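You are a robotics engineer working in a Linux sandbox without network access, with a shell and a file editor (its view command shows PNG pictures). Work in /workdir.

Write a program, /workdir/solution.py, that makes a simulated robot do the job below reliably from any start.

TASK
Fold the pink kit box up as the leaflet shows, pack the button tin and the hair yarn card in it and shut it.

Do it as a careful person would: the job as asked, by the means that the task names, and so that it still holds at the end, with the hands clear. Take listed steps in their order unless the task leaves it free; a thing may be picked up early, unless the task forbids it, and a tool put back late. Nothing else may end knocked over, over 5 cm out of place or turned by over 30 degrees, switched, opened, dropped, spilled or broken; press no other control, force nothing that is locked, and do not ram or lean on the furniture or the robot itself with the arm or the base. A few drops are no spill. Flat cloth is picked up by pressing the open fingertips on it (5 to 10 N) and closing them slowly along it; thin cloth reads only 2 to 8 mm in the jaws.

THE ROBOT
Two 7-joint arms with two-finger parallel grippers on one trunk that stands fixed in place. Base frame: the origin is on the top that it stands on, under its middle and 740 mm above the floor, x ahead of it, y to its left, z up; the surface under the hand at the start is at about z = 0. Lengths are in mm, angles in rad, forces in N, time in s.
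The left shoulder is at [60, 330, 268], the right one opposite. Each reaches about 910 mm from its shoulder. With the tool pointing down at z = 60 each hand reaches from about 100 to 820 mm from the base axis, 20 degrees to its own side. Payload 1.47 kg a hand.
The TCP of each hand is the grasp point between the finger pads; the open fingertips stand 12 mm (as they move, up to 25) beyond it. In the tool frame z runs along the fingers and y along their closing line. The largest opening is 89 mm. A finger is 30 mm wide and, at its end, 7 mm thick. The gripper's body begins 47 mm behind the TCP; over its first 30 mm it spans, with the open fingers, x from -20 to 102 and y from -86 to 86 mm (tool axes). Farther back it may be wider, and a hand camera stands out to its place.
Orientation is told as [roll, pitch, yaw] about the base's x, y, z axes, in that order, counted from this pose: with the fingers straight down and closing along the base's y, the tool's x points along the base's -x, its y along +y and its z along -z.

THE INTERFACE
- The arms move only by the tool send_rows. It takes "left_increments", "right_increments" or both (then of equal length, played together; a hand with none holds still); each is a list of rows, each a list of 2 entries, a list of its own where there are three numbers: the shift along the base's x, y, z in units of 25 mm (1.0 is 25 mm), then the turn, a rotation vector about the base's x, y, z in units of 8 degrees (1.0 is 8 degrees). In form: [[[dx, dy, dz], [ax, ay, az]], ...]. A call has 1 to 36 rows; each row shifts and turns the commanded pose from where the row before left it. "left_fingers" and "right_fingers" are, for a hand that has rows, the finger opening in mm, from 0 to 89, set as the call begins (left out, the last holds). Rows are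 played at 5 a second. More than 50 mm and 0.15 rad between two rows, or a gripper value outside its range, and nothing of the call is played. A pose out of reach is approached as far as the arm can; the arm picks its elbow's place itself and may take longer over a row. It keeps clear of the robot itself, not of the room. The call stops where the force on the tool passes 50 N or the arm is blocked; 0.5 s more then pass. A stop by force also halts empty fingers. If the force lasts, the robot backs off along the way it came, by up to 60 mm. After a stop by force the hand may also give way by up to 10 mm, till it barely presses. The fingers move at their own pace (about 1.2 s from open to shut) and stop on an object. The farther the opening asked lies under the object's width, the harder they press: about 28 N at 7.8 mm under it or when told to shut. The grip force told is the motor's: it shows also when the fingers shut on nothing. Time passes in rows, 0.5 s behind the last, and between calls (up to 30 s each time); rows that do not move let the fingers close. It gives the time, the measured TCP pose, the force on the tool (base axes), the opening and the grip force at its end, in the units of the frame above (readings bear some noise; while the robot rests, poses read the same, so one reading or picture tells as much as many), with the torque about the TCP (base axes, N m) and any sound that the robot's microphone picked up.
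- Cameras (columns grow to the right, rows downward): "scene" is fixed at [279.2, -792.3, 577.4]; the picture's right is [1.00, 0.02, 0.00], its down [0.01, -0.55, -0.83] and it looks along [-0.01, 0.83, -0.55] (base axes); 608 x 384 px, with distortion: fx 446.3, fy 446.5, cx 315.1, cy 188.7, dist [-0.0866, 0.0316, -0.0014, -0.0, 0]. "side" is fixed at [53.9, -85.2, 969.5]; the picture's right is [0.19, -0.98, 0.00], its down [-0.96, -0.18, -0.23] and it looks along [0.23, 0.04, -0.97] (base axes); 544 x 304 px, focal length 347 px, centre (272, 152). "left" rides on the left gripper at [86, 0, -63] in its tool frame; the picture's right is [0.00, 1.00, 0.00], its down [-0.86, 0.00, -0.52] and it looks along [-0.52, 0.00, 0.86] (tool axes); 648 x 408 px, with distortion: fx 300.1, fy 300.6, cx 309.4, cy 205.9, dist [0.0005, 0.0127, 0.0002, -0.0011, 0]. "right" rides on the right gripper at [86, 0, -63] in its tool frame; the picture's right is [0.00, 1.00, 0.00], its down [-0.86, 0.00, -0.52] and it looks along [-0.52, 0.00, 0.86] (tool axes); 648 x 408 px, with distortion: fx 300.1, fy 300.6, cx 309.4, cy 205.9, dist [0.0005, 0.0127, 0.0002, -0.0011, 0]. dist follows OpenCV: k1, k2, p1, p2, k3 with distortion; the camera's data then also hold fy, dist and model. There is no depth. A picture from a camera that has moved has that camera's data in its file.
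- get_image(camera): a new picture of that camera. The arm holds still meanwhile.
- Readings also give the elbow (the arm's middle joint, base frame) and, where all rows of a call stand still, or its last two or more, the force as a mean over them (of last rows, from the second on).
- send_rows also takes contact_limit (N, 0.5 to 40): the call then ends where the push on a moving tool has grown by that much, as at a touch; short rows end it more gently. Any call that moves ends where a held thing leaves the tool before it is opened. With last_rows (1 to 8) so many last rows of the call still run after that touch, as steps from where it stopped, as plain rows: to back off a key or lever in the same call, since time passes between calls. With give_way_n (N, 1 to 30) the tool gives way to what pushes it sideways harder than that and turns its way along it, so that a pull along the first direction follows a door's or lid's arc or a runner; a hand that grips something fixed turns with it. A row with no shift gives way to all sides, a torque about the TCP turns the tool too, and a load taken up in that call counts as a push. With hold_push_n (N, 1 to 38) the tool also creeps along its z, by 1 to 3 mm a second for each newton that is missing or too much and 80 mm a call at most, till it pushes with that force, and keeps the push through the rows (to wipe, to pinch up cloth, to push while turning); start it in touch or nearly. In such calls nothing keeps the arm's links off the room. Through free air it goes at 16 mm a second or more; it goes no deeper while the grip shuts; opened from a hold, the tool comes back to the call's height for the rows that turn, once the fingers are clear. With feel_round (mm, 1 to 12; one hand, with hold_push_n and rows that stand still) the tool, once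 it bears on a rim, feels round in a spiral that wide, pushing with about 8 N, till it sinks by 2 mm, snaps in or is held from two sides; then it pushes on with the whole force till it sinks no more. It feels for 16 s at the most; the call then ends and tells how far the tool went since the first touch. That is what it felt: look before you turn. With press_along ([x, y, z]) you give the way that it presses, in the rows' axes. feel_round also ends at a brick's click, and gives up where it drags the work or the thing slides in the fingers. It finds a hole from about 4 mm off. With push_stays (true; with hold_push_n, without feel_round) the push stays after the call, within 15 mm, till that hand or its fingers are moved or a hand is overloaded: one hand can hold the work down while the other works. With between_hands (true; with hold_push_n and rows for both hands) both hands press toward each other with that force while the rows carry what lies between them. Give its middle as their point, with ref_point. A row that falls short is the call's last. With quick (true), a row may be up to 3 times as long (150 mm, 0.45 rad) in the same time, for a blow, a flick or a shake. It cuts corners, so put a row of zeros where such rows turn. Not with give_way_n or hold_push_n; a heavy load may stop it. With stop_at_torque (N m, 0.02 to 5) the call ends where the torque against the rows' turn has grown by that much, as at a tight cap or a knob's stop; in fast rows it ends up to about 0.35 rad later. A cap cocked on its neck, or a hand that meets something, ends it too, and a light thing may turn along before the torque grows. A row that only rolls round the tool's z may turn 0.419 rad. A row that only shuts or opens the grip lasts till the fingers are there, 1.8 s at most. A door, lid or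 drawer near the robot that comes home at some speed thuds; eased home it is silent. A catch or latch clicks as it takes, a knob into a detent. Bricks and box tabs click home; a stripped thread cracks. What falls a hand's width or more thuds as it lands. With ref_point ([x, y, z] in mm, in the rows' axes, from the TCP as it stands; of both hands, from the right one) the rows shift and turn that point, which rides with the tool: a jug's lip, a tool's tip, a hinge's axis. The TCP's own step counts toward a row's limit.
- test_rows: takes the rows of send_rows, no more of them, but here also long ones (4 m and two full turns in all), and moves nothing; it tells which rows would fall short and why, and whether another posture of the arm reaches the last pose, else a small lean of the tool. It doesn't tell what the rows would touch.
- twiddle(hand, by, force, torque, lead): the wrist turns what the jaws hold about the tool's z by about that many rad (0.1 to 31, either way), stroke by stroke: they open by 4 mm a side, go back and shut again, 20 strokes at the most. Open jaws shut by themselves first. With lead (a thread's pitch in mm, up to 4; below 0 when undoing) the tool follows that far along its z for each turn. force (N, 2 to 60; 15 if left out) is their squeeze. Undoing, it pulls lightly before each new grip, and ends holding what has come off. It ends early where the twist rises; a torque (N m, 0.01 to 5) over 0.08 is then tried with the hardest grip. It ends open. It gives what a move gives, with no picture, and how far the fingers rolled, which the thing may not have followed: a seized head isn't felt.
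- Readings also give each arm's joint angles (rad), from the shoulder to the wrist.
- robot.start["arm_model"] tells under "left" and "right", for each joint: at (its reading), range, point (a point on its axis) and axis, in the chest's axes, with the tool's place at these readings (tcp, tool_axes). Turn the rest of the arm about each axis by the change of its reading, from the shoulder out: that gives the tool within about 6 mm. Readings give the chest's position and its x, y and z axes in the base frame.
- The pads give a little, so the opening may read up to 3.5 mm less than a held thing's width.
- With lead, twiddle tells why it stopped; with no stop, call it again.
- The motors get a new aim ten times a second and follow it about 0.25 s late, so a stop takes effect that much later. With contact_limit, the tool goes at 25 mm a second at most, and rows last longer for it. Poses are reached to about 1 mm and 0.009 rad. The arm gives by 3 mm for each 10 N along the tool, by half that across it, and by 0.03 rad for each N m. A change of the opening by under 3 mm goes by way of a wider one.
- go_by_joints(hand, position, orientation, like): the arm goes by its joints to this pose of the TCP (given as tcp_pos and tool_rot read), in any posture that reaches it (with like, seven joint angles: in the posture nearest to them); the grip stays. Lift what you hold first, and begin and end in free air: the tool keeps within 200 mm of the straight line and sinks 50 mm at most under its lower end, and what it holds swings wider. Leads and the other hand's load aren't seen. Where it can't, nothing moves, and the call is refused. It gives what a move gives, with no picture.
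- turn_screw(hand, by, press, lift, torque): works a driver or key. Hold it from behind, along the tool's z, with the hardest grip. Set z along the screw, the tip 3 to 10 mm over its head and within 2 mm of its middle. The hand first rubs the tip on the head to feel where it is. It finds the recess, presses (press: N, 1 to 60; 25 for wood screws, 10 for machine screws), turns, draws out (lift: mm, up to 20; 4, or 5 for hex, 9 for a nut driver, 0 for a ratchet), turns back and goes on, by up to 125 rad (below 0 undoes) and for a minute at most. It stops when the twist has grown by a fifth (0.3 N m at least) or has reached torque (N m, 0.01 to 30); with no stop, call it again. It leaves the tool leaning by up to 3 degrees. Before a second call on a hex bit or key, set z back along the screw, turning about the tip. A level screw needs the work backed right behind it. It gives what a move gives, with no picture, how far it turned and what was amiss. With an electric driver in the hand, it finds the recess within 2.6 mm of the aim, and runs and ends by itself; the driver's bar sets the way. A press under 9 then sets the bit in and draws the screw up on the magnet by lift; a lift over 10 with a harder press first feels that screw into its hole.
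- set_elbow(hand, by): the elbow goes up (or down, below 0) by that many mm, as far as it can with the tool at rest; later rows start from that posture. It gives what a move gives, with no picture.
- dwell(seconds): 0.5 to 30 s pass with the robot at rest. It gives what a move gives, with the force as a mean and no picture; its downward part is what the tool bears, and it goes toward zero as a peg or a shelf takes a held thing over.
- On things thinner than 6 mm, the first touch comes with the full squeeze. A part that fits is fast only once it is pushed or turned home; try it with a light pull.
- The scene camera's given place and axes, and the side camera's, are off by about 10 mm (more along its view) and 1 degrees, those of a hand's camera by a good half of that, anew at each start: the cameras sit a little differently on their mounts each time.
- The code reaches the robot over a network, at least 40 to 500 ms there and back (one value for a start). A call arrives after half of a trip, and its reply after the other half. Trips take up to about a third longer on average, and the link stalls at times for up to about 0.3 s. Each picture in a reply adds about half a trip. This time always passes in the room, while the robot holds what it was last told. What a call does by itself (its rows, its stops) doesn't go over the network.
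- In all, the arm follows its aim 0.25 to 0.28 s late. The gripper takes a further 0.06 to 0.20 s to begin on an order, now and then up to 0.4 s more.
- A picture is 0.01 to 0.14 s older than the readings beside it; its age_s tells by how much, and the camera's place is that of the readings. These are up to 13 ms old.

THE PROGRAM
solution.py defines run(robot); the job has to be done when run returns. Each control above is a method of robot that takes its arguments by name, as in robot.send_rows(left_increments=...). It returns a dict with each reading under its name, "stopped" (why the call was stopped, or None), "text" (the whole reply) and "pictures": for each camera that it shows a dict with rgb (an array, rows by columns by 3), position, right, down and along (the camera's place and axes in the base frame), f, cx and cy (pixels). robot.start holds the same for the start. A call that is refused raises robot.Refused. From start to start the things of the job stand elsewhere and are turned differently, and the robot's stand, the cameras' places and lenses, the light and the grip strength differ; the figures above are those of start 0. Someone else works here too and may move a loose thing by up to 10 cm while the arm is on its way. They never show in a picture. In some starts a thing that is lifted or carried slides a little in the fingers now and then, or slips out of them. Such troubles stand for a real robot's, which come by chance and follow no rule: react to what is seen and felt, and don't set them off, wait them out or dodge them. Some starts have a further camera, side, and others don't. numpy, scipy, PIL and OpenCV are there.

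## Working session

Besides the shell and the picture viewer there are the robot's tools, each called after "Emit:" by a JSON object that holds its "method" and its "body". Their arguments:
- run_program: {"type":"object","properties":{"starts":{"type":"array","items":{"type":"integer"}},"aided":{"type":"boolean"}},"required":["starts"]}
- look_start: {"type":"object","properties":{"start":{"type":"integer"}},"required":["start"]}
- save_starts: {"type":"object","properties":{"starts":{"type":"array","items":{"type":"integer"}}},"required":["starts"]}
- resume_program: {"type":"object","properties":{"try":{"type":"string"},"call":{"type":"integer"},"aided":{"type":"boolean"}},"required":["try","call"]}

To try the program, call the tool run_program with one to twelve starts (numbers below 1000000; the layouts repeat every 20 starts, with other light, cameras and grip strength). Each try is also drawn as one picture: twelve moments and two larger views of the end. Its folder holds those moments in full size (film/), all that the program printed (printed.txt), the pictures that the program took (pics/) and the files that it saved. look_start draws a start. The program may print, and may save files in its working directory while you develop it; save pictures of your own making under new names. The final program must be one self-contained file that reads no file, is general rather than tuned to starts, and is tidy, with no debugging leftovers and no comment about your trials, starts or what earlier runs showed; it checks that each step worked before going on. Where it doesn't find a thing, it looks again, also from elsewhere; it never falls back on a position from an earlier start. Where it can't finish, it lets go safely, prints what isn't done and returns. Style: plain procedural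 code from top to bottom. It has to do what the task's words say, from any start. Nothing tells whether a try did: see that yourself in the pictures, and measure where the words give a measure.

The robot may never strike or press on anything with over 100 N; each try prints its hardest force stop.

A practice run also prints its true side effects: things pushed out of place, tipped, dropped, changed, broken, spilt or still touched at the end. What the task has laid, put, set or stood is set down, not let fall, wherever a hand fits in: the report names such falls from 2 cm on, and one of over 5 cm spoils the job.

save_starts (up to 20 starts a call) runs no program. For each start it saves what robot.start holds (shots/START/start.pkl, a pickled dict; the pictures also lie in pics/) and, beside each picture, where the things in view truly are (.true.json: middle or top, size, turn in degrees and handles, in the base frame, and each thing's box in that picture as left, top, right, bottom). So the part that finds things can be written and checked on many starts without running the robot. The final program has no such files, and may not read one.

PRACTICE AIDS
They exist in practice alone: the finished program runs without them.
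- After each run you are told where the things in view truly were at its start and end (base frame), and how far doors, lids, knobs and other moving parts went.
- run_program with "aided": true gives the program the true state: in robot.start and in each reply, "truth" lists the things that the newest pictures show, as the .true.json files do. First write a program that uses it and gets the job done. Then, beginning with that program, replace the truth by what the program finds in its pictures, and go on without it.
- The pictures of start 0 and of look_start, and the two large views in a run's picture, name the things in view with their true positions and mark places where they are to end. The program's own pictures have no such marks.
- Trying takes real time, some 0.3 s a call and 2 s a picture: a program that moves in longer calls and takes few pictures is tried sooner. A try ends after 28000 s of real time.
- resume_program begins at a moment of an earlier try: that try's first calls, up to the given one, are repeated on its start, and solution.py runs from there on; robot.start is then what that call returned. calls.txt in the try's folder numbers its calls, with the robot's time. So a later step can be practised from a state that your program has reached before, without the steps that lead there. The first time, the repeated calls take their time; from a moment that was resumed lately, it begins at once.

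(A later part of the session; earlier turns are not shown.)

```bash
cd /workdir; cat dev/see.py
```

```text
# ---------------------------------------------------------------- Seeing the box

def mirrored(points):
    return [(-x, y) for x, y in points[::-1]]


def both(points):
    return points + mirrored(points)


# The blank lying flat: for each panel its parent, a point of its crease, the way out from the crease, its outline.
PANELS = {
    "base": (None, (0, 0), (0, 1), both([(76.6, -76.7), (76.6, 76.7)])),
    "front wall": ("base", (0, 76.7), (0, 1), both([(78, 76.7), (78, 123.6)])),
    "wall top": ("front wall", (0, 123.6), (0, 1), both([(74.5, 123.6), (74.5, 130.5)])),
    "inner wall": ("wall top", (0, 130.5), (0, 1), both([(74.3, 130.5), (71, 174.5), (61, 174.5), (58, 177), (27.5, 177), (25, 174.5)])),
    "back wall": ("base", (0, -76.7), (0, -1), both([(76.5, -123.7), (76.5, -76.7)])),
    "lid": ("back wall", (0, -123.7), (0, -1), both([(71.9, -266.7), (71.9, -123.7)])),
    "flap": ("lid", (0, -266.7), (0, -1), both([(55, -304.5), (66, -266.7)])),
}
for end, sign, flip in (("far", 1, list), ("near", -1, mirrored)):
    PANELS[end + " side"] = ("base", (76.6 * sign, 0), (sign, 0), flip([(76.6, -73.3), (124, -73.3), (124, 73.3), (76.6, 73.3)]))
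    PANELS[end + " front ear"] = (end + " side", (0, 73.3), (0, 1), flip([(81, 73.3), (122.2, 73.3), (122.2, 113), (112.6, 132), (81, 132)]))
    PANELS[end + " back ear"] = (end + " side", (0, -73.3), (0, -1), flip([(79.5, -127.2), (112.5, -127.2), (121.7, -108), (121.7, -73.3), (79.5, -73.3)]))
    PANELS[end + " wing"] = ("lid", (71.9 * sign, 0), (sign, 0), flip([(71.9, -259), (110.5, -244), (110.5, -172), (103.5, -158), (96.5, -146.5), (85.5, -135.5), (78.5, -131.5), (71.9, -130)]))
CARD = 3.0


def placed(box, folds):
    """Rotation and shift that take each panel from the flat blank to its place in the base frame."""
    frames = {None: (rz(box[2]), vec(box[0], box[1], 0))}
    for name, (parent, crease, out, _) in PANELS.items():
        R, t = frames[parent]
        if folds.get(name):
            bend, crease = turn(np.cross((*out, 0), UP) * folds[name]), vec(*crease, CARD / 2)
            R, t = R @ bend, t + R @ (crease - bend @ crease)
        frames[name] = R, t
    return frames


def eye(view, mounts=None):
    """Place and axes of a view's camera, with the error of its mount taken out."""
    mount = (mounts or S["mount"])[view["hand"]]
    R = np.array([view["right"], view["down"], view["along"]], float)
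    return view["position"] + mount[:3] @ R, turn(mount[3:]) @ R


def project(view, points, mounts=None):
    place, R = eye(view, mounts)
    p = (points - place) @ R.T
    x, y = (np.clip(p[..., k] / np.maximum(p[..., 2], 5), -2, 2) for k in (0, 1))
    k1, k2, p1, p2, k3 = view.get("dist", np.zeros(5))
    r = np.minimum(x * x + y * y, 2.2)
    gain = 1 + r * (k1 + r * (k2 + r * k3))
    u = x * gain + 2 * p1 * x * y + p2 * (r + 2 * x * x)
    v = y * gain + 2 * p2 * x * y + p1 * (r + 2 * y * y)
    return np.stack([view["f"] * u + view["cx"], view.get("fy", view["f"]) * v + view["cy"]], -1)


def sample(image, pixels):
    """Values of an image at pixels, and 0 outside it."""
    flat = pixels.reshape(-1, 2)
    return map_coordinates(image, [flat[:, 1], flat[:, 0]], order=1, cval=0).reshape(pixels.shape[:-1])


def tinted(view):
    """Adds maps of how pink, how orange and how grey each pixel is, and of bare table, judged against the wood."""
    smooth = cv2.GaussianBlur(view["rgb"].astype(np.float32), (0, 0), 0.8)
    logs = np.log(smooth + 3)
    tint = logs[..., [0, 2]] - logs[..., 1:2]
    wood = vec(0.22, -0.36)
    for _ in range(4):
        alike = (abs(tint - wood) < (0.1, 0.14)).all(-1)
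        wood = np.median(tint[alike], 0) if alike.sum() > 500 else wood
    red, blue = np.moveaxis(tint - wood, -1, 0)
    rosy, blue = 2.74 * red + 1.52 * blue, blue / 0.35
    free = smooth.max(-1) > 0.36 * np.percentile(smooth.max(-1), 70)  # the black fingers fill the picture's lower part
    free[:int(view["cy"]) + 15] = True
    view["pink"] = (np.clip(np.minimum(rosy, blue), 0, 1) * free).astype(np.float32)
    view["wood"] = ((abs(blue) < 0.38) & (rosy < 0.8) & (rosy > -0.4) & free).astype(np.float32)
    view["orange"] = ((blue < -0.9) & (red > 0.25)).astype(np.float32)
    view["grey"] = ((blue > 0.4) & (rosy < 0.45) & free).astype(np.float32)
    return view


def faces(view, box, folds):
    """For each panel: its name, the corners of its face towards the camera on the flat blank, and its frame."""
    frames, camera = placed(box, folds), eye(view)[0]
    for name, (_, _, _, corners) in PANELS.items():
        R, t = frames[name]
        yield name, np.array([(*c, CARD * ((camera - t) @ R[:, 2] > CARD / 2)) for c in corners]), R, t


def cover(view, box, folds):
    """The pixels of a view that the card would cover."""
    mask = np.zeros(view["pink"].shape, np.uint8)
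    for _, corners, R, t in faces(view, box, folds):
        ring = np.linspace(corners, np.roll(corners, -1, 0), 5, axis=1).reshape(-1, 3)
        cv2.fillPoly(mask, [np.round(project(view, ring @ R.T + t)).astype(np.int32)], 1)
    return mask.astype(np.float32)


def outline(view, box, folds):
    """Points along the card's silhouette: their panels, their places on the flat blank, pixels and outward normals."""
    names, points, spots = [], [], []
    for name, corners, R, t in faces(view, box, folds):
        for a, b in zip(corners, np.roll(corners, -1, 0)):
            length = np.linalg.norm(b - a)
            along = (b - a) / length
            row = a + along * np.arange(4 + (length - 8) % 4 / 2, length - 3.9, 4)[:, None]
            names += [name] * len(row)
            points.append(row)
            spots.append((row[:, None] + np.array([ORIGIN, along, (along[1], -along[0], 0)])) @ R.T + t)
    pixels, ahead, outside = np.moveaxis(project(view, np.concatenate(spots)), 1, 0)
    normals = (ahead - pixels)[:, ::-1] * (1, -1)
    normals *= np.sign(((outside - pixels) * normals).sum(1))[:, None] / (np.linalg.norm(normals, axis=1)[:, None] + 1e-9)
    mask = cover(view, box, folds)
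    keep = (sample(mask, pixels - 3 * normals) > 0.9) & (sample(np.ones_like(mask), pixels + 8 * normals) > 0)
    for away in (2.5, 5, 8, 12):
        keep &= sample(mask, pixels + away * normals) < 0.1
    return np.array(names)[keep], np.concatenate(points)[keep], pixels[keep], normals[keep]


def match(view, box, folds, span):
    """Looks across the silhouette, within a span of pixels, for where pink gives way to the table."""
    names, points, pixels, normals = outline(view, box, folds)
    steps = np.arange(-span - 8, span + 8.1, 0.5)
    across = pixels[:, None] + normals[:, None] * steps[:, None]
    pink, wood = sample(view["pink"], across), sample(view["wood"], across)
    k = np.arange(16, len(steps) - 16)
    crossing = (pink[:, k] >= 0.5) & (pink[:, k + 1] < 0.5) & (pink[:, k - 5] > 0.7) & (wood[:, k + 8] + wood[:, k + 14] > 0.9)
    best = k[np.where(crossing, abs(steps[k]), 1e3).argmin(1)]
    rows, found = np.arange(len(best)), crossing.any(1)
    before, after = pink[rows, best], pink[rows, best + 1]
    edge = pixels + normals * (steps[best] + 0.5 * (before - 0.5) / np.maximum(before - after, 1e-3))[:, None]
    middle = len(steps) // 2
    wrong = ~found & ((wood[:, middle - 8] > 0.5) | (pink[:, middle + 10] > 0.7))
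    return names[found], points[found], edge[found], normals[found], wrong.sum()


def fit(views, box, folds, loose=(), calibrate=False, spans=(20, 10, 5, 3, 3)):
    """Fits the box's place, the loose creases and, to calibrate, the camera mounts to the silhouettes."""
    hands = sorted({v["hand"] for v in views}) if calibrate else []
    x = np.concatenate([box, [0], [folds.get(n, 0) for n in loose], *[S["mount"][h] for h in hands]])
    spread = np.concatenate([[200, 200, 60, 0.5], [30] * len(loose), *[[6, 6, 6, 0.7, 0.7, 0.7]] * len(hands)])
    prior = x * (np.arange(len(x)) < 4 + len(loose))

    def unpack(x):
        mounts = {**S["mount"], **dict(zip(hands, x[4 + len(loose):].reshape(-1, 6)))}
        return x[:3], {**folds, **dict(zip(loose, x[4:]))}, mounts

    def misfit(x):
        box, folds, mounts = unpack(x)
        frames, gaps = placed(box, folds), []
        for view, (names, points, edge, normals, _) in zip(views, matches):
            R, t = (np.array([frames[n][k] for n in names]).reshape(-1, *shape) for k, shape in enumerate(((3, 3), (3,))))
            gaps.append(((edge - project(view, np.einsum("nij,nj->ni", R, points) + t, mounts)) * normals).sum(1) - x[3])
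        return np.concatenate(gaps)

    for span in spans:
        box, bent, S["mount"] = unpack(x)
        matches = [match(view, box, bent, span) for view in views]
        gaps = misfit(x)
        J = np.array([(gaps - misfit(x + 0.01 * e)) / 0.01 for e in np.eye(len(x))]).T
        step = np.zeros(len(x))
        for _ in range(6):
            weight = 1 / (1 + ((gaps - J @ step) / (0.25 * span)) ** 2) ** 2
            normal = (J.T * weight) @ J + np.diag(spread ** -2.0)
            step = np.linalg.solve(normal, (J.T * weight) @ gaps + (prior - x) / spread ** 2)
        x = x + step
    box, bent, S["mount"] = unpack(x)
    good = (abs(misfit(x)) < 1.8).sum()
    doubt = np.sqrt(np.diag(np.linalg.inv(normal)))
    return {"box": box, "folds": bent, "agree": good / max(1, len(gaps) + sum(m[4] for m in matches)), "points": good,
            "doubt": max(doubt[0], doubt[1], 2 * doubt[2]), "fold doubt": dict(zip(loose, doubt[4:])), "bias": x[3], "rms": np.median(abs(misfit(x))) if good else 9}


def search(views, around, distance, angle):
    """The place of the box, near a given one, at which the card best covers the pink of the views."""
    cell, level = 6, 20
    low = vec(around[0] - distance - 420, around[1] - distance - 420, 0)
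    side = 2 * (distance + 420) // cell + 1
    room = np.moveaxis(np.mgrid[:side, :side, :11], 0, -1) * (cell, cell, level) + low
    votes = sum(sample(cv2.GaussianBlur(v["pink"] - v["wood"], (0, 0), 3), project(v, room)) for v in views)
    frames, inside, plan = placed(ORIGIN, S["folds"]), [], np.zeros((81, 81), np.uint8)
    for name, (_, _, _, corners) in PANELS.items():
        R, t = frames[name]
        corners = np.array([(*c, CARD) for c in corners]) @ R.T + t
        inside += [corners.mean(0) + k * (corners - corners.mean(0)) for k in (0.4, 0.8)]
        cv2.fillPoly(plan, [np.round(corners[:, 1::-1] / 10 + 40).astype(np.int32)], 1)
    gap = cv2.distanceTransform(1 - plan, cv2.DIST_L2, 3)
    outside = np.argwhere(((gap > 2) & (gap < 3.5))[..., None]) * 10 - (400, 400, 0)
    shifts = np.mgrid[-distance:distance + 1:2 * cell, -distance:distance + 1:2 * cell, :1].reshape(3, -1).T + (*around[:2], 0)
    best = []
    for yaw in around[2] + np.arange(-angle, angle + 1, 5):
        score = 0
        for sign, points in ((1, np.concatenate(inside)), (-1, outside)):
            index = np.round((shifts[:, None] + points @ rz(yaw).T - low) / (cell, cell, level)).astype(int)
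            score = score + sign * votes[index[..., 0], index[..., 1], index[..., 2].clip(0, 10)].mean(1)
        best.append((score.max(), *shifts[score.argmax(), :2], yaw))
    return vec(*max(best)[1:])


def rough_folds(view, box, folds, loose):
    """The angles of the loose creases at which the card best covers the pink of a view."""
    def score(trial):
        return (cover(view, box, trial) * (view["pink"] - view["wood"])).sum()

    trials = [{**folds, **dict(zip(loose, angles))} for angles in product(range(0, 101, 10), repeat=len(loose))]
    best = max(trials, key=score)
    return best if score(best) > score(folds) + 150 else folds


def ear_angle(view, name):
    """The angle at which the cut top edge of an ear shows, as a line that is not pink."""
    sx, sy = np.sign(PANELS[name][3][0])
    strips = np.array([[(sx * 122, sy * y, CARD / 2 + aside) for y in range(84, 109)] for aside in (-4.5, 0, 4.5)])
    angles, scores = np.arange(-30, 131), []
    for angle in angles:
        R, t = placed(S["box"], {**S["folds"], name: angle})[name]
        one, edge, another = sample(np.maximum(view["pink"], view["wood"]), project(view, strips @ R.T + t)).mean(1)
        scores.append(min(one, another) - edge)
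    return float(angles[np.argmax(scores)]) if max(scores) > 0.2 else None
```

```bash
cd /workdir; cat dev/look.py; cat dev/dbg.py; cat off.py
```

```text
# ---------------------------------------------------------------- Seeing the tin and the yarn card

TIN, YARN = "button tin", "hair yarn card"
# How each looks: its tint, the height of what is seen, the ranges of its length and breadth, how well it fills them.
LOOKS = {TIN: ("grey", 19, (40, 60), (38, 56), 0.72), YARN: ("orange", 11, (50, 90), (16, 62), 0.75)}
CELL = 2
TABLE = np.moveaxis(np.mgrid[130:701:CELL, -440:321:CELL], 0, -1).astype(float)


def plan(view, image, height):
    """A map of a view, laid out on a level plane over the table."""
    return sample(image, project(view, np.dstack([TABLE, np.full(TABLE.shape[:2], height)])))


def spot(name, view, near):
    """The place (x, y, yaw of the long side) of the tin or the yarn card in a view, or None."""
    tint, height, lengths, breadths, least_fill = LOOKS[name]
    mask = cv2.morphologyEx((plan(view, view[tint], height) > 0.5).astype(np.uint8), cv2.MORPH_OPEN, np.ones((5, 5)))
    count, labels = cv2.connectedComponents(mask)
    places = []
    for k in range(1, count):
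        points = TABLE[labels == k]
        middle, (length, breadth), yaw = cv2.minAreaRect(points.astype(np.float32))
        if length < breadth:
            length, breadth, yaw = breadth, length, yaw + 90
        sized = lengths[0] < length < lengths[1] and breadths[0] < breadth < breadths[1]
        if sized and len(points) * CELL ** 2 > least_fill * length * breadth:
            places.append(vec(*middle, yaw * (name == YARN)))
    return min(places, key=lambda place: np.linalg.norm(place[:2] - near[:2]), default=None)


# ---------------------------------------------------------------- Looking

def picture(hand):
    return tinted({**S["robot"].get_image(camera=hand)["pictures"][hand], "hand": hand})


def look_down(x, y, height=190, hand="left", aslant=False):
    """A picture with a point of the table near its middle: from straight above, or aslant if asked or far out."""
    pose = at((0, y, height), 0, (0 if aslant else np.interp(x, (330, 430), (31, 0)), 0), box=ORIGIN)
    camera, along = pose[:3] + axes(pose) @ (86, 0, -63), axes(pose) @ (-0.38, 0, 0.92)
    pose[0] = max(250, pose[0] + x - camera[0] + along[0] * camera[2] / along[2])
    arm = (pose[:3] - axes(pose) @ (0, 0, 150))[:2] - SHOULDER[hand]
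    pose[:2] -= arm * max(0, 1 - 610 / np.linalg.norm(arm))
    with suppress(Setback):
        hover(hand, pose, height)
    return picture(hand)


def sure(seen):
    return seen["agree"] > 0.75 and seen["doubt"] < 1.0 and seen["points"] > 40


def calibrate():
    """Finds the blank, and from views of it all round how each hand's camera really sits on its mount."""
    for half_turn in (0, 180, 0):
        go_home("right")
        views = [look_down(240, 20, 230), look_down(240, -150, 230)]
        box = search(views, vec(270, -70, half_turn), 204, 90)
        middle = np.clip(to_base((0, -50, 0), box), (270, -130, 120), (330, 0, 120))
        for hand, way in (("left", 1), ("right", -1)):
            if hand == "right":
                views.append(look_down(240, -90, 230, hand))
            for yaw in way * np.arange(0, 271, 90):
                go(hand, at(middle + rz(yaw) @ (-50, 0, 0), yaw, box=ORIGIN), rest=2)
                views.append(picture(hand))
            go_home(hand)
        S["mount"] = {hand: np.zeros(6) for hand in HANDS}
        seen = fit(views, box, {}, calibrate=True, spans=(24, 16, 10, 5, 3, 3))
        if sure(seen) and all(fit([view], seen["box"], {}, spans=(3,))["agree"] > 0.6 for view in views):
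            S["box"] = seen["box"]
            return
    raise Stuck("the blank is not found")


def inspect(*loose, over=(0, -30), aslant=False):
    """Looks down on the box and measures its place and the given creases; looks from elsewhere if it has to."""
    go_home("right")
    views = []
    for shift, height in (((0, 0), 190), ((40, -70), 250), ((40, 90), 250), ((90, 0), 250)):
        views.append(look_down(*(to_base((*over, 0))[:2] + shift), height, aslant=aslant))
        box = S["box"]
        for _ in range(2):
            seen = fit(views[-1:], box, rough_folds(views[-1], box, S["folds"], loose), loose)
            if sure(seen):
                S.update(box=seen["box"], folds=seen["folds"], view=views[-1])
                return
            box = search(views[-2:], S["box"], 132, 45)
    raise Stuck("the box is not seen as it should be")


def confirm(hand):
    """Checks from close by, with the hand that is about to touch it, that the box is still in its place."""
    seen = fit([picture(hand)], S["box"], S["folds"], spans=(12, 6, 3, 3))
    if seen["agree"] < 0.65 or np.linalg.norm(seen["box"] - S["box"]) > 12:
        raise Setback("the box is not where it was seen")
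    if sure(seen):
        S["box"] = seen["box"]


def find(name):
    """Looks for the tin or the yarn card, first where it was last seen."""
    go_home("right")
    last = S["things"].get(name)
    for x, y in ([] if last is None else [last[:2]]) + [(480, 40), (480, -150), (480, 170), (330, -100), (330, 100), (400, -280)]:
        place = spot(name, look_down(x, y, 230), vec(x, y))
        if place is not None:
            S["things"][name] = place
            return place
    raise Stuck(f"the {name} is not found")


# ======================================================== development only
import builtins, pickle, json, time, traceback
_log = open("log.txt", "w")
KNOWN = ("time", "chest", "joint angles", "elbow", "_tcp_pos", "_tool_rot", "_wrist_force", "_moment", "_grip_width", "_finger_force", "allow a turn", "mean force", "truth", "still pressing", "stopped", "picture")
D = {"calls": 0, "T": {}, "angles": {}, "pics": 0, "seen": set()}
NAMES = {"left side": "far side", "right side": "near side", "lid flap": "flap", "left lid wing": "far wing", "right lid wing": "near wing",
         "left front ear": "far front ear", "right front ear": "near front ear", "left back ear": "far back ear", "right back ear": "near back ear"}


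def log(*a):
    builtins.print(*a, file=_log, flush=True)


def print(*a):
    builtins.print(*a); log("PRINT", *a)


def fm(v):
    return " ".join(f"{x:.1f}" for x in v)


def short(n):
    return "".join(w[0] for w in n.split()) if " " in n else n


def true_state(T):
    """Box place and folds from the truth."""
    folds = {NAMES.get(n[13:], n[13:]): t["now"] for n, t in T.items() if "now" in t and n.startswith("pink")}
    b = T.get("pink kit box")
    if not b:
        return None, folds
    box = vec(*b["centre"][:2], b["yaw"] % 360 - 180)
    MID = {"far side": (100.4, 0), "near side": (-100.4, 0), "back wall": (0, -100.4), "lid": (0, -195.3), "flap": (0, -285.6), "front wall": (0, 100.4)}
    A, B = [(0, 0)], [b["centre"][:2]]
    fr = placed(ORIGIN, {**D["angles"], **folds})
    for n, t in T.items():
        k = NAMES.get(n[13:], n[13:])
        if k in MID and n.startswith("pink"):
            A.append((fr[k][0] @ (*MID[k], 1.5) + fr[k][1])[:2]); B.append(t["centre"][:2])
    if len(A) > 2:
        A, B = np.array(A, float), np.array(B, float)
        a, c = A - A.mean(0), B - B.mean(0)
        yaw = np.degrees(np.arctan2((a[:, 0] * c[:, 1] - a[:, 1] * c[:, 0]).sum(), (a * c).sum()))
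        yaw = np.clip(yaw, box[2] - 0.5, box[2] + 0.5)
        box = vec(*(B.mean(0) - rz(yaw)[:2, :2] @ A.mean(0)), yaw)
    return box, folds


class Counted:
    def __init__(self, robot):
        self.robot, self.start, self.Refused = robot, robot.start, robot.Refused

    def __getattr__(self, name):
        def call(**k):
            D["calls"] += 1
            r = getattr(self.robot, name)(**k)
            if "truth" in r:
                T = D["T"] = {t["name"]: t for t in r["truth"]}
                D["box"], f = true_state(T)
                D["new"] = {**D.get("new", {}), **{n: a for n, a in f.items() if abs(a - D["angles"].get(n, 0)) > 0.7}}
                D["angles"].update({n: a for n, a in f.items() if n in D["new"]})
                D["exact"] = {**D.get("exact", {}), **f}
            if name == "get_image":
                v = {a: (b.tolist() if hasattr(b, "tolist") else b) for a, b in r["pictures"][k["camera"]].items() if a != "rgb"}
                v.update(hand=k["camera"], stack=[f.name for f in traceback.extract_stack()[-7:-1] if not f.name.startswith("_")], mount={h: m.tolist() for h, m in S["mount"].items()}, sbox=S["box"].tolist(), sfolds=S["folds"],
                         tbox=None if D.get("box") is None else D["box"].tolist(), tfolds=D.get("exact", {}), things={n: [*D["T"][n]["centre"], D["T"][n]["yaw"]] for n in (TIN, YARN) if n in D["T"]})
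                cv2.imwrite(f"v{D['calls']:04d}.png", r["pictures"][k["camera"]]["rgb"][:, :, ::-1]); json.dump(v, open(f"v{D['calls']:04d}.json", "w"))
            else:
                S["last"] = r
                say([h for h in HANDS if h + "_increments" in k or k.get("hand") == h], name)
            return r
        return call


def changes():
    out = " ".join(f"{short(n)}={a}" for n, a in D.get("new", {}).items()); D["new"] = {}
    return out


def say(hands, name):
    r = S["last"]
    st = [f.name for f in traceback.extract_stack() if not f.name.startswith(("_", "<")) and f.name not in ("call", "say", "move", "go", "run", "attempt")]
    out = f"[{D['calls']}] {'/'.join(st[-2:])}"
    for h in hands:
        out += f" | {h[0]} {fm(tip(h))} F {fm(force(h))}" + (f" w{width(h)} g{r[h + '_finger_force']}" if width(h) > 0.5 else "")
        q = r[h + "_joint angles"]
        if st[-1] in ("go_home", "hover"):
            out += f" j {fm(q[:3])}"
        if np.hypot(q[1], q[5]) < 0.45 or q[3] > 2.9 or r[h + "_elbow"][2] < 430:
            out += f" POSTURE {fm(q)} z{r[h + '_elbow'][2]:.0f}"
    extra = [l for l in r["text"].splitlines() if not any(k in l.split(":")[0] for k in KNOWN)]
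    extra = [e for e in extra if e not in D.setdefault("seen", set())]
    D["seen"] |= {e for e in extra if "so far" in e}
    log(out, "STOP " + r["stopped"][:90] if r["stopped"] else "", [e[:160] for e in extra] or "", changes())


def spheres(pose, w):
    t = tip_length(w)
    L = []
    for s in (-1, 1):
        for x in (-7, 7):
            L += [(x, s * (w / 2 + 1), t - 8, 8), (x, s * (w / 2 + 3), t - 22, 9), (x, s * (w / 2 + 12), -20, 10)]
        L += [(0, s * (w * 0.35 + 28), -38, 13), (0, s * (w * 0.2 + 36), -52, 14), (0, s * 28, -68, 22), (0, s * 16, -95, 30), (-40, s * 8, -95, 22), (-40, s * 8, -115, 22)]
    L += [(0, 0, -68, 22), (0, 0, -125, 40), (0, 0, -160, 42), (0, 0, -200, 45), (0, 0, -245, 50), (88, 0, -68, 21), (65, 0, -92, 10), (45, 0, -112, 10)]
    L = np.array(L, float)
    return pose[:3] + L[:, :3] @ axes(pose).T, L[:, 3], L[:, :3]



def watch(hand, poses, opening):
    worst = {}
    o = HANDS[hand == "left"]
    b, rb, pb = spheres(measured(o), width(o))
    lf = D.setdefault("leaflets", {})
    lf.update({n: t["centre"][:2] for n, t in D["T"].items() if n == "kit box leaflet"})
    for i, pose in enumerate(poses):
        def note(k, d, part):
            j = np.unravel_index(d.argmin(), d.shape)
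            if d[j] < worst.get(k, (6,))[0]:
                worst[k] = (round(d[j]), f"{i}/{len(poses)}", [np.round(p[q]).astype(int).tolist() for p, q in zip(part, j)])
        c, r, p = spheres(pose, max(width(hand), opening or 0))
        note("hands", np.linalg.norm(c[:, None] - b[None], axis=2) - r[:, None] - rb[None], (p, pb))
        note("mast", np.hypot(c[:, 0], c[:, 1]) - r - np.where(c[:, 2] - r < 125, 68, 30), (p,))
        note("bases", np.hypot(c[:, 0] - 60, abs(c[:, 1]) - 330) - r - 62 + 1e3 * (c[:, 2] > 380), (p,))
        note("table", c[:, 2] - r - 15 + 1e3 * (p[:, 2] > -30), (p,))
        for name, at_ in lf.items():
            q = (c - vec(*at_, 0)) @ rz(-9)
            d = (-97 - q[:, 0]) * 0.89 + q[:, 2] * 0.455 - r
            note("leaflet", np.maximum(np.maximum(d, abs(q[:, 1]) - 210 - r), q[:, 2] - 265 - r), (p,))
    if worst:
        log("  NEAR", hand, worst)


_move0 = move


def move(hand, path, **k):
    P = [S["aim"][hand]] + (path if isinstance(path, list) else [path])
    watch(hand, [q for a, b in zip(P, P[1:]) for q in np.linspace(a, b, 2 + int(np.linalg.norm(b - a) / 12))], k.get("opening"))
    return _move0(hand, path, **k)


_fit0 = fit


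def fit(views, box, folds, loose=(), **k):
    r = _fit0(views, box, folds, loose, **k)
    if len(views) > 1 or k.get("spans") != (3,):
        t = D.get("box")
        err = "" if t is None else "err " + fm([*((r["box"] - t) * (1, 1, 0) @ rz(t[2]))[:2], r["box"][2] - t[2]])
        log(f"  FIT [{D['calls']}] {traceback.extract_stack()[-2].name} {views[0]['hand'][0]} {fm(r['box'])} {err} ag {r['agree']:.2f} n{r['points']} d{r['doubt']:.2f}",
            *[f"{short(n)} {r['folds'][n]:.1f}({D.get('exact', {}).get(n)})+-{r['fold doubt'][n]:.1f}" for n in loose], "|", changes())
    return r


_spot0 = spot


def spot(name, view, near):
    r = _spot0(name, view, near)
    t = D["T"].get(name)
    log(f"  SPOT [{D['calls']}] {name}", None if r is None else fm(r), t and (t["centre"], t["yaw"], t["tilt"]))
    return r


_ear0 = ear_angle


def ear_angle(view, name):
    r = _ear0(view, name)
    log(f"  FIT ear {name} {r} ({D.get('exact', {}).get(name)})")
    return r


_begin0 = begin
RESUME = None
STOP_AFTER = 99


def begin(robot):
    _begin0(Counted(robot))
    if RESUME:
        k, calls, state, dd = pickle.loads(RESUME)
        S.update(state); D.update(dd); D["calls"] = calls; D["skip"] = k
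        S.setdefault("locked", k > 4)
        if k > 1:
            inspect()


def _staged(k, step):
    def _run():
        if k < D.get("skip", 0) or k > STOP_AFTER:
            return
        log(f"STAGE {k} {step.__name__} at call {D['calls']} t={S['last']['time']} real {time.time() - D.setdefault('t0', time.time()):.0f} clock {time.strftime('%H:%M:%S')}")
        open(f"stage{k}.pkl", "wb").write(pickle.dumps((k, D["calls"], {n: S[n] for n in ("box", "folds", "things", "mount", "locked")}, {n: D[n] for n in ("angles", "exact", "leaflets") if n in D})))
        try:
            step()
        except (Setback, Stuck):
            raise
        except Exception:
            log(traceback.format_exc()); raise
    return _run


STEPS = tuple((w, _staged(k, s)) for k, (w, s) in enumerate(STEPS))
import json,glob,time
exec(''.join(open(f'/workdir/dev/{n}.py').read() for n in ('lib','see','look','job')))
np.set_printoptions(precision=2,suppress=True,linewidth=200)
def load(path):
    path=path.rsplit('.',1)[0] if path.endswith(('.png','.json')) else path
    c=json.load(open(path+'.json'));c['rgb']=cv2.imread(path+'.png')[:,:,::-1].copy()
    for k in ('position','right','down','along'):c[k]=np.array(c[k])
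    c.setdefault('hand',path.split('_')[-1]);c['path']=path
    return tinted(c)
def fresh(): S['mount']={h:np.zeros(6) for h in HANDS}
def overlay(v,box,folds,scale=2,all=False):
    im=cv2.resize(np.clip(v['rgb'][:,:,::-1]*(130/v['rgb'].mean()),0,255).astype(np.uint8),None,fx=scale,fy=scale,interpolation=cv2.INTER_CUBIC)
    n,p,px,no=outline(v,box,folds)
    for q in px: cv2.circle(im,tuple(np.round((q+0.5)*scale-0.5).astype(int)),1,(0,255,0),-1)
    cv2.putText(im,v['path'][-24:],(4,14),0,0.5,(0,255,255))
    return im
fresh()
def restore(v):
    S['mount']={h:np.array(m) for h,m in v['mount'].items()};S['box']=np.array(v['sbox']);S['folds']=dict(v['sfolds']);return v
```

```bash
cd /workdir; sed -n 1,300p dev/job.py
```

```text
# ---------------------------------------------------------------- Holding the box and moving it

# Places of the box at which both arms can work on it in easy postures.
FLAP_BEND = 130
TRAY_PLACE, WING_PLACE, FLAP_PLACE, PACK_PLACE = vec(294, -100, 0), vec(268, 20, 0), vec(240, -5, 30), vec(335, -85, 10)


def bear_down(hand, newtons):
    """Presses down on what is just under the fingertips, and keeps pressing while the other hand works."""
    go(hand, shifted(measured(hand), -16 * UP), step=4, contact_limit=5, may_stop=True)
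    nudge(hand, -UP * 0.25 * max(0.0, newtons - 4 - force(hand)[2]))
    press(hand, 0.8 * newtons)
    move(hand, S["aim"][hand], rest=3, hold_push_n=newtons, push_stays=True, press_along=[0, 0, -1])
    if force(hand)[2] < 0.5 * newtons:
        raise Setback("the box is not held down")
    S["holder"], S["held at"] = hand, tip(hand)


def hold(hand, point, facing, lean, newtons=30):
    """Pins the card to the table with shut fingers."""
    go_home(other(hand))
    pose = at((*point, 12), heading(facing, hand), lean)
    hover(hand, pose, 70)
    lower(hand, pose)
    bear_down(hand, newtons)


def follow():
    """The box goes along with the holding finger where that gives way."""
    S["box"] = S["box"] + rz(S["box"][2]) @ ((tip(S["holder"]) - S["held at"]) * (1, 1, 0))


def attempt(action, *args):
    """Makes one attempt at an action, and takes the hands off the box whether it worked or not."""
    S["holder"] = "left"
    try:
        worked = action(*args) is not False
    except (Setback, S["robot"].Refused) as setback:
        print("Setback:", setback)
        worked = False
    for hand in (other(S["holder"]), S["holder"]):
        if 1 < width(hand) < 30:
            grip(hand, 45)
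        rise(hand, 90)
        if "right" in (hand, S["holder"]):
            go_home(hand)
    return worked


def slide_box(target):
    """Slides the box over the table: by its front wall once that is locked, till then by its far side."""
    hand, point, facing, thickness = ("left", (0, 73.3, 20), (1, 0), 10) if S["locked"] else ("right", (76.6, 0, 16), (0, 1), 3)
    yaw = heading(facing, hand)
    go_home(other(hand))
    hover(hand, at(point, yaw), opening=45)
    confirm(hand)
    hover(hand, at(point, yaw), 58, 45)
    lower(hand, at(point, yaw, opening=45))
    grip(hand, 0)
    if abs(width(hand) - thickness) > 2.5:
        raise Setback("the wall is not in the fingers")
    go(hand, [at(point, yaw, opening=thickness, box=box) for box in np.linspace(S["box"], target, 5)], step=15, swing=4)
    S["box"] = target.copy()
    grip(hand, 45)


def bring_box(target):
    keep_clear()
    for _ in range(5):
        if np.linalg.norm((S["box"] - target) * (1, 1, 3)) < 16:
            return
        attempt(slide_box, target)
        inspect()
    raise Stuck("the box does not slide into reach")


# ---------------------------------------------------------------- Sides, wings and flap

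def lift_edge(hand, hinge, out, angle, push=13.0):
    """Lifts a flat panel by the friction of a fingertip pushed against its cut edge."""
    press(hand, 5)
    if tip(hand, HEEL)[2] > 2:
        raise Setback("the finger has come down on something")
    for _ in range(14):
        felt = force(hand)
        if felt @ out > push - 1.5:
            break
        sink = np.clip((3.5 - felt[2]) * 0.2 + max(tip(hand, HEEL)[2] - 0.1, 0), -0.5, 1.5)
        nudge(hand, -out * np.clip((push - felt @ out) * 0.45, 0.7, 2.5) - UP * sink)
    for _ in range(40):
        follow()
        arm = tip(hand, HEEL) - hinge
        now = np.arctan2(arm[2], arm @ out)
        if np.degrees(now) > angle:
            return
        radial = out * np.cos(now) + UP * np.sin(now)
        ahead = UP * np.cos(now + 0.07) - out * np.sin(now + 0.07)
        if force(hand) @ radial < 0.2 * push:
            break
        nudge(hand, 6 * ahead - radial * np.clip((push - force(hand) @ radial) * 0.3, -2, 2))
    raise Setback("the edge has slipped off the finger")


def bend_over(name, hand, hinge, length, angle, holding):
    """Lifts a panel a little, gets behind it, bends it well past upright and lets it spring back."""
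    hinge, out = vec(*hinge, CARD / 2), vec(*PANELS[name][2], 0)
    yaw = heading(out, hand)

    def pose(r, z, lean=0):
        return at(hinge + out * r + UP * (z - CARD / 2), yaw, out[:2] * lean, offset=HEEL)

    hold(other(hand), *holding)
    hover(hand, pose(length + 6, 0))
    confirm(hand)
    hover(hand, pose(length + 6, 0), 30)
    lower(hand, pose(length + 6, 3 if S["folds"].get(name, 0) < 14 else 7))
    if S["folds"].get(name, 0) < 14:
        lift_edge(hand, hinge, out, 48)
        go(hand, [pose(length + 5, 0.85 * length), pose(length + 5, 7)], step=12)
        follow()
    radius = length - 8
    scoop = [pose(length * np.cos(a) + 1, 1.5 + length * np.sin(a) - lap) for a, lap in zip(np.radians([22, 35, 48, 62]), [12, 11, 10, 9])]
    go(hand, scoop + [pose(0, radius)], step=6, rest=1)
    for a in [*range(112, int(angle) - 12, 20), angle - 8, angle - 4, angle, angle]:
        follow()
        inward, z = polar((0, CARD / 2), radius, a, CARD / 2)
        go(hand, pose(-inward, z, 10), step=6, rest=2)
    S["folds"][name] = angle - 64
    go(hand, [pose(-0.5 * radius, radius + 4, 10), pose(12, length + 18)], step=12)


def fold_upright(name, place, hand, hinge, length, angle, least, holding):
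    """Folds a panel till it stays upright by itself, bending it further over each time that it falls short."""
    for _ in range(5):
        bring_box(S["box"] if place is None else place)
        attempt(bend_over, name, hand, hinge, length, angle, holding)
        inspect(name, over=(0, max(hinge[1], -200)))
        if S["folds"][name] >= least:
            return
        if S["folds"][name] > least - 15:
            angle = min(angle + least + 2 - S["folds"][name], 169)
    raise Stuck(f"the {name} does not stay up")


def fold_sides():
    fold_upright("far side", None, "right", (76.6, 0), 47.4, 158, 87, ((-55, 0), (0, 1), (0, 3)))
    fold_upright("near side", TRAY_PLACE, "left", (-76.6, 0), 47.4, 158, 87, ((40, 0), (1, 0), (8, -25)))


def fold_wings_and_flap():
    fold_upright("far wing", WING_PLACE, "right", (71.9, -208), 38.4, 154, 88, ((-38, -208), (-1, 0), (-8, 25)))
    fold_upright("near wing", WING_PLACE, "left", (-71.9, -208), 38.4, 154, 88, ((38, -208), (1, 0), (8, -25)))
    fold_upright("flap", FLAP_PLACE, "right", (0, -266.7), 37.8, FLAP_BEND, 58, ((0, -165), (-1, 0), (15, 18)))


# ---------------------------------------------------------------- Ears

EARS = {"far front ear": (1, 1), "near front ear": (-1, 1), "far back ear": (1, -1), "near back ear": (-1, -1)}


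def bend_ear(hand, name, angle):
    """Sweeps an ear inwards from outside the box and bends it well past square."""
    sx, sy = EARS[name]
    yaw, a = heading((-1, 0), hand), np.radians(angle)

    def pose(inward, outward, z=14, lean=0):
        return at((sx * (76.6 - inward), sy * (73.3 + outward), z), yaw, (lean, 0))

    sweep = {"near front ear": [(-52, 24, 20, 12), (-36, 26, 20), (10, 34, 20), (35, 22, 16)],
             "near back ear": [(-60, 24, 20, 20), (0, 34, 20, 20), (35, 22, 16, 10)]}.get(name, [(-50, 24, 20), (10, 34, 20), (35, 22, 16)])
    hover(hand, pose(*sweep[0]), 60)
    lower(hand, pose(*sweep[0]))
    for goal in sweep[1:] + [(46, -10), (44, -34), (36 * np.sin(a) + 19, 36 * np.cos(a) - 6)]:
        follow()
        go(hand, pose(*goal), step=5, rest=2, contact_limit=10)
    go(hand, [pose(52, -44), pose(52, -44, 75)], step=15)
    S["folds"][name] = 86


def square_side(hand, sx):
    """Pushes a side back upright; bending the ears over presses it outwards."""
    yaw = heading((-1, 0), hand)

    def pose(x, z=30):
        return at((sx * (x + 15), -20, z), yaw)

    hover(hand, pose(100), 60)
    lower(hand, pose(100))
    follow()
    go(hand, pose(76), step=6, rest=2)
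    go(hand, [pose(95), pose(95, 75)], step=15)


def bend_front_ears(names):
    hold("right", (0, -56), (-1, 0), (15, -20))
    hover("left", at((0, 130, 0), heading((-1, 0), "left")))
    confirm("left")
    for name in names:
        bend_ear("left", name, 159)


def bend_back_ears(names):
    hold("left", (0, 135), (-1, 0), (0, 10))
    hover("right", at((60, -100, 0), heading((-1, 0), "right")))
    confirm("right")
    for name, sx in (("far back ear", 1), ("near back ear", -1)):
        if name in names:
            bend_ear("right", name, 159)
        square_side("right", sx)


def open_ears():
    """Measures the sides and the ears, and tells which ears are not folded in yet."""
    inspect("far side", "near side", over=(10, 0))
    angles = {name: ear_angle(S["view"], name) for name in EARS}
    S["folds"].update({name: angle or 0 for name, angle in angles.items()})
    return [name for name in EARS if S["folds"][name] < 70]


def fold_ears():
    names = list(EARS)
    for _ in range(4):
        bring_box(TRAY_PLACE)
        if any("front" in name for name in names):
            attempt(bend_front_ears, [name for name in names if "front" in name])
            inspect("far side", "near side", over=(10, 0))
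        attempt(bend_back_ears, names)
        names = open_ears()
        if not names and min(S["folds"]["far side"], S["folds"]["near side"]) > 87:
            return
    raise Stuck("the ears do not stay folded in")


# ---------------------------------------------------------------- Front wall and inner wall

def raise_front_wall():
    """Lifts the front wall together with the inner wall, and bends it upright against the ears."""
    yaw = heading((0, 1), "left")

    def pose(y, z):
        return at((0, y, z), yaw, offset=HEEL)

    hover("left", pose(181, 0))
    confirm("left")
    hover("left", pose(181, 0), 30)
    lower("left", pose(181, 3))
    lift_edge("left", vec(0, 127, CARD / 2), vec(0, 1, 0), 56, 14)
    go("left", [pose(180, 44), pose(180, 3)], step=12)
    follow()
    for a, radius, lap in zip(np.radians([9, 18, 28, 40, 52, 65, 90, 105]), [95, 93, 92, 91, 90, 90, 90, 90], [12, 12, 12, 13, 16, 20, 27, 27]):
        go("left", pose(76.7 + radius * np.cos(a), 1.5 + radius * np.sin(a) - lap), step=6, rest=1)
    go("left", pose(125, 75), step=15)


def roll_inner_wall():
    """One finger backs the front wall while the other rolls the inner wall over the ears and down inside."""
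    yaw = heading((1, 0), "left")

    def pose(y, z, lean, opening):
        return at((36, y, z), yaw, (18, lean), opening, (0, -opening / 2))

    go("left", [at((20, 190, 80), heading((0, 1), "left")), pose(190, 60, 33, 50)], opening=50)
    follow()
    go("left", [pose(180, 38, 33, 50), pose(80, 38, 33, 50), pose(80, 23, 33, 50)], step=6, rest=1)
    for opening, z, lean in ((45, 19, 30), (39, 17, 24), (33, 17, 19), (27, 17, 14), (21, 17, 9), (16, 16, 4), (12, 15, 0)):
        for _ in range(2):
            if go("left", pose(79.5, z, lean, opening), opening=opening, step=6, rest=1, may_stop=True):
                break
    rise("right", 75)
    S["holder"] = "left"
    grip("left", 0)
    grip("left", 7)
    if not 6 < width("left") < 13:
        raise Setback("the inner wall is not pinched against the front wall")


def press_tabs():
    """Presses on the rolled wall till its two tabs click into their slots."""
    S["box"] = S["box"] + rz(S["box"][2]) @ (0, tip("left")[1] - 73.3, 0)
    yaw = heading((0, 1), "right")
    way = [((-90, -30, 100), heading((-1, 0), "right")), ((-90, -30, 100), yaw), ((-60, 71, 75), yaw), ((-45, 71, 62), yaw), ((-45, 71, 58), yaw)]
    go("right", [at(point, facing, (-18, 0)) for point, facing in way], step=20)
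    clicks = 0
    for _ in range(16):
        nudge("right", -2.5 * UP)
        clicks += S["last"]["text"].count("click")
        if clicks >= 2 or force("right")[2] > 36:
            break
    nudge("right", 25 * UP)
    grip("left", 50)
    return clicks


def make_front_wall():
    hold("right", (0, -15), (-1, 0), (12, -12))
    if S["folds"].get("front wall", 0) < 25:
        raise_front_wall()
    roll_inner_wall()
```

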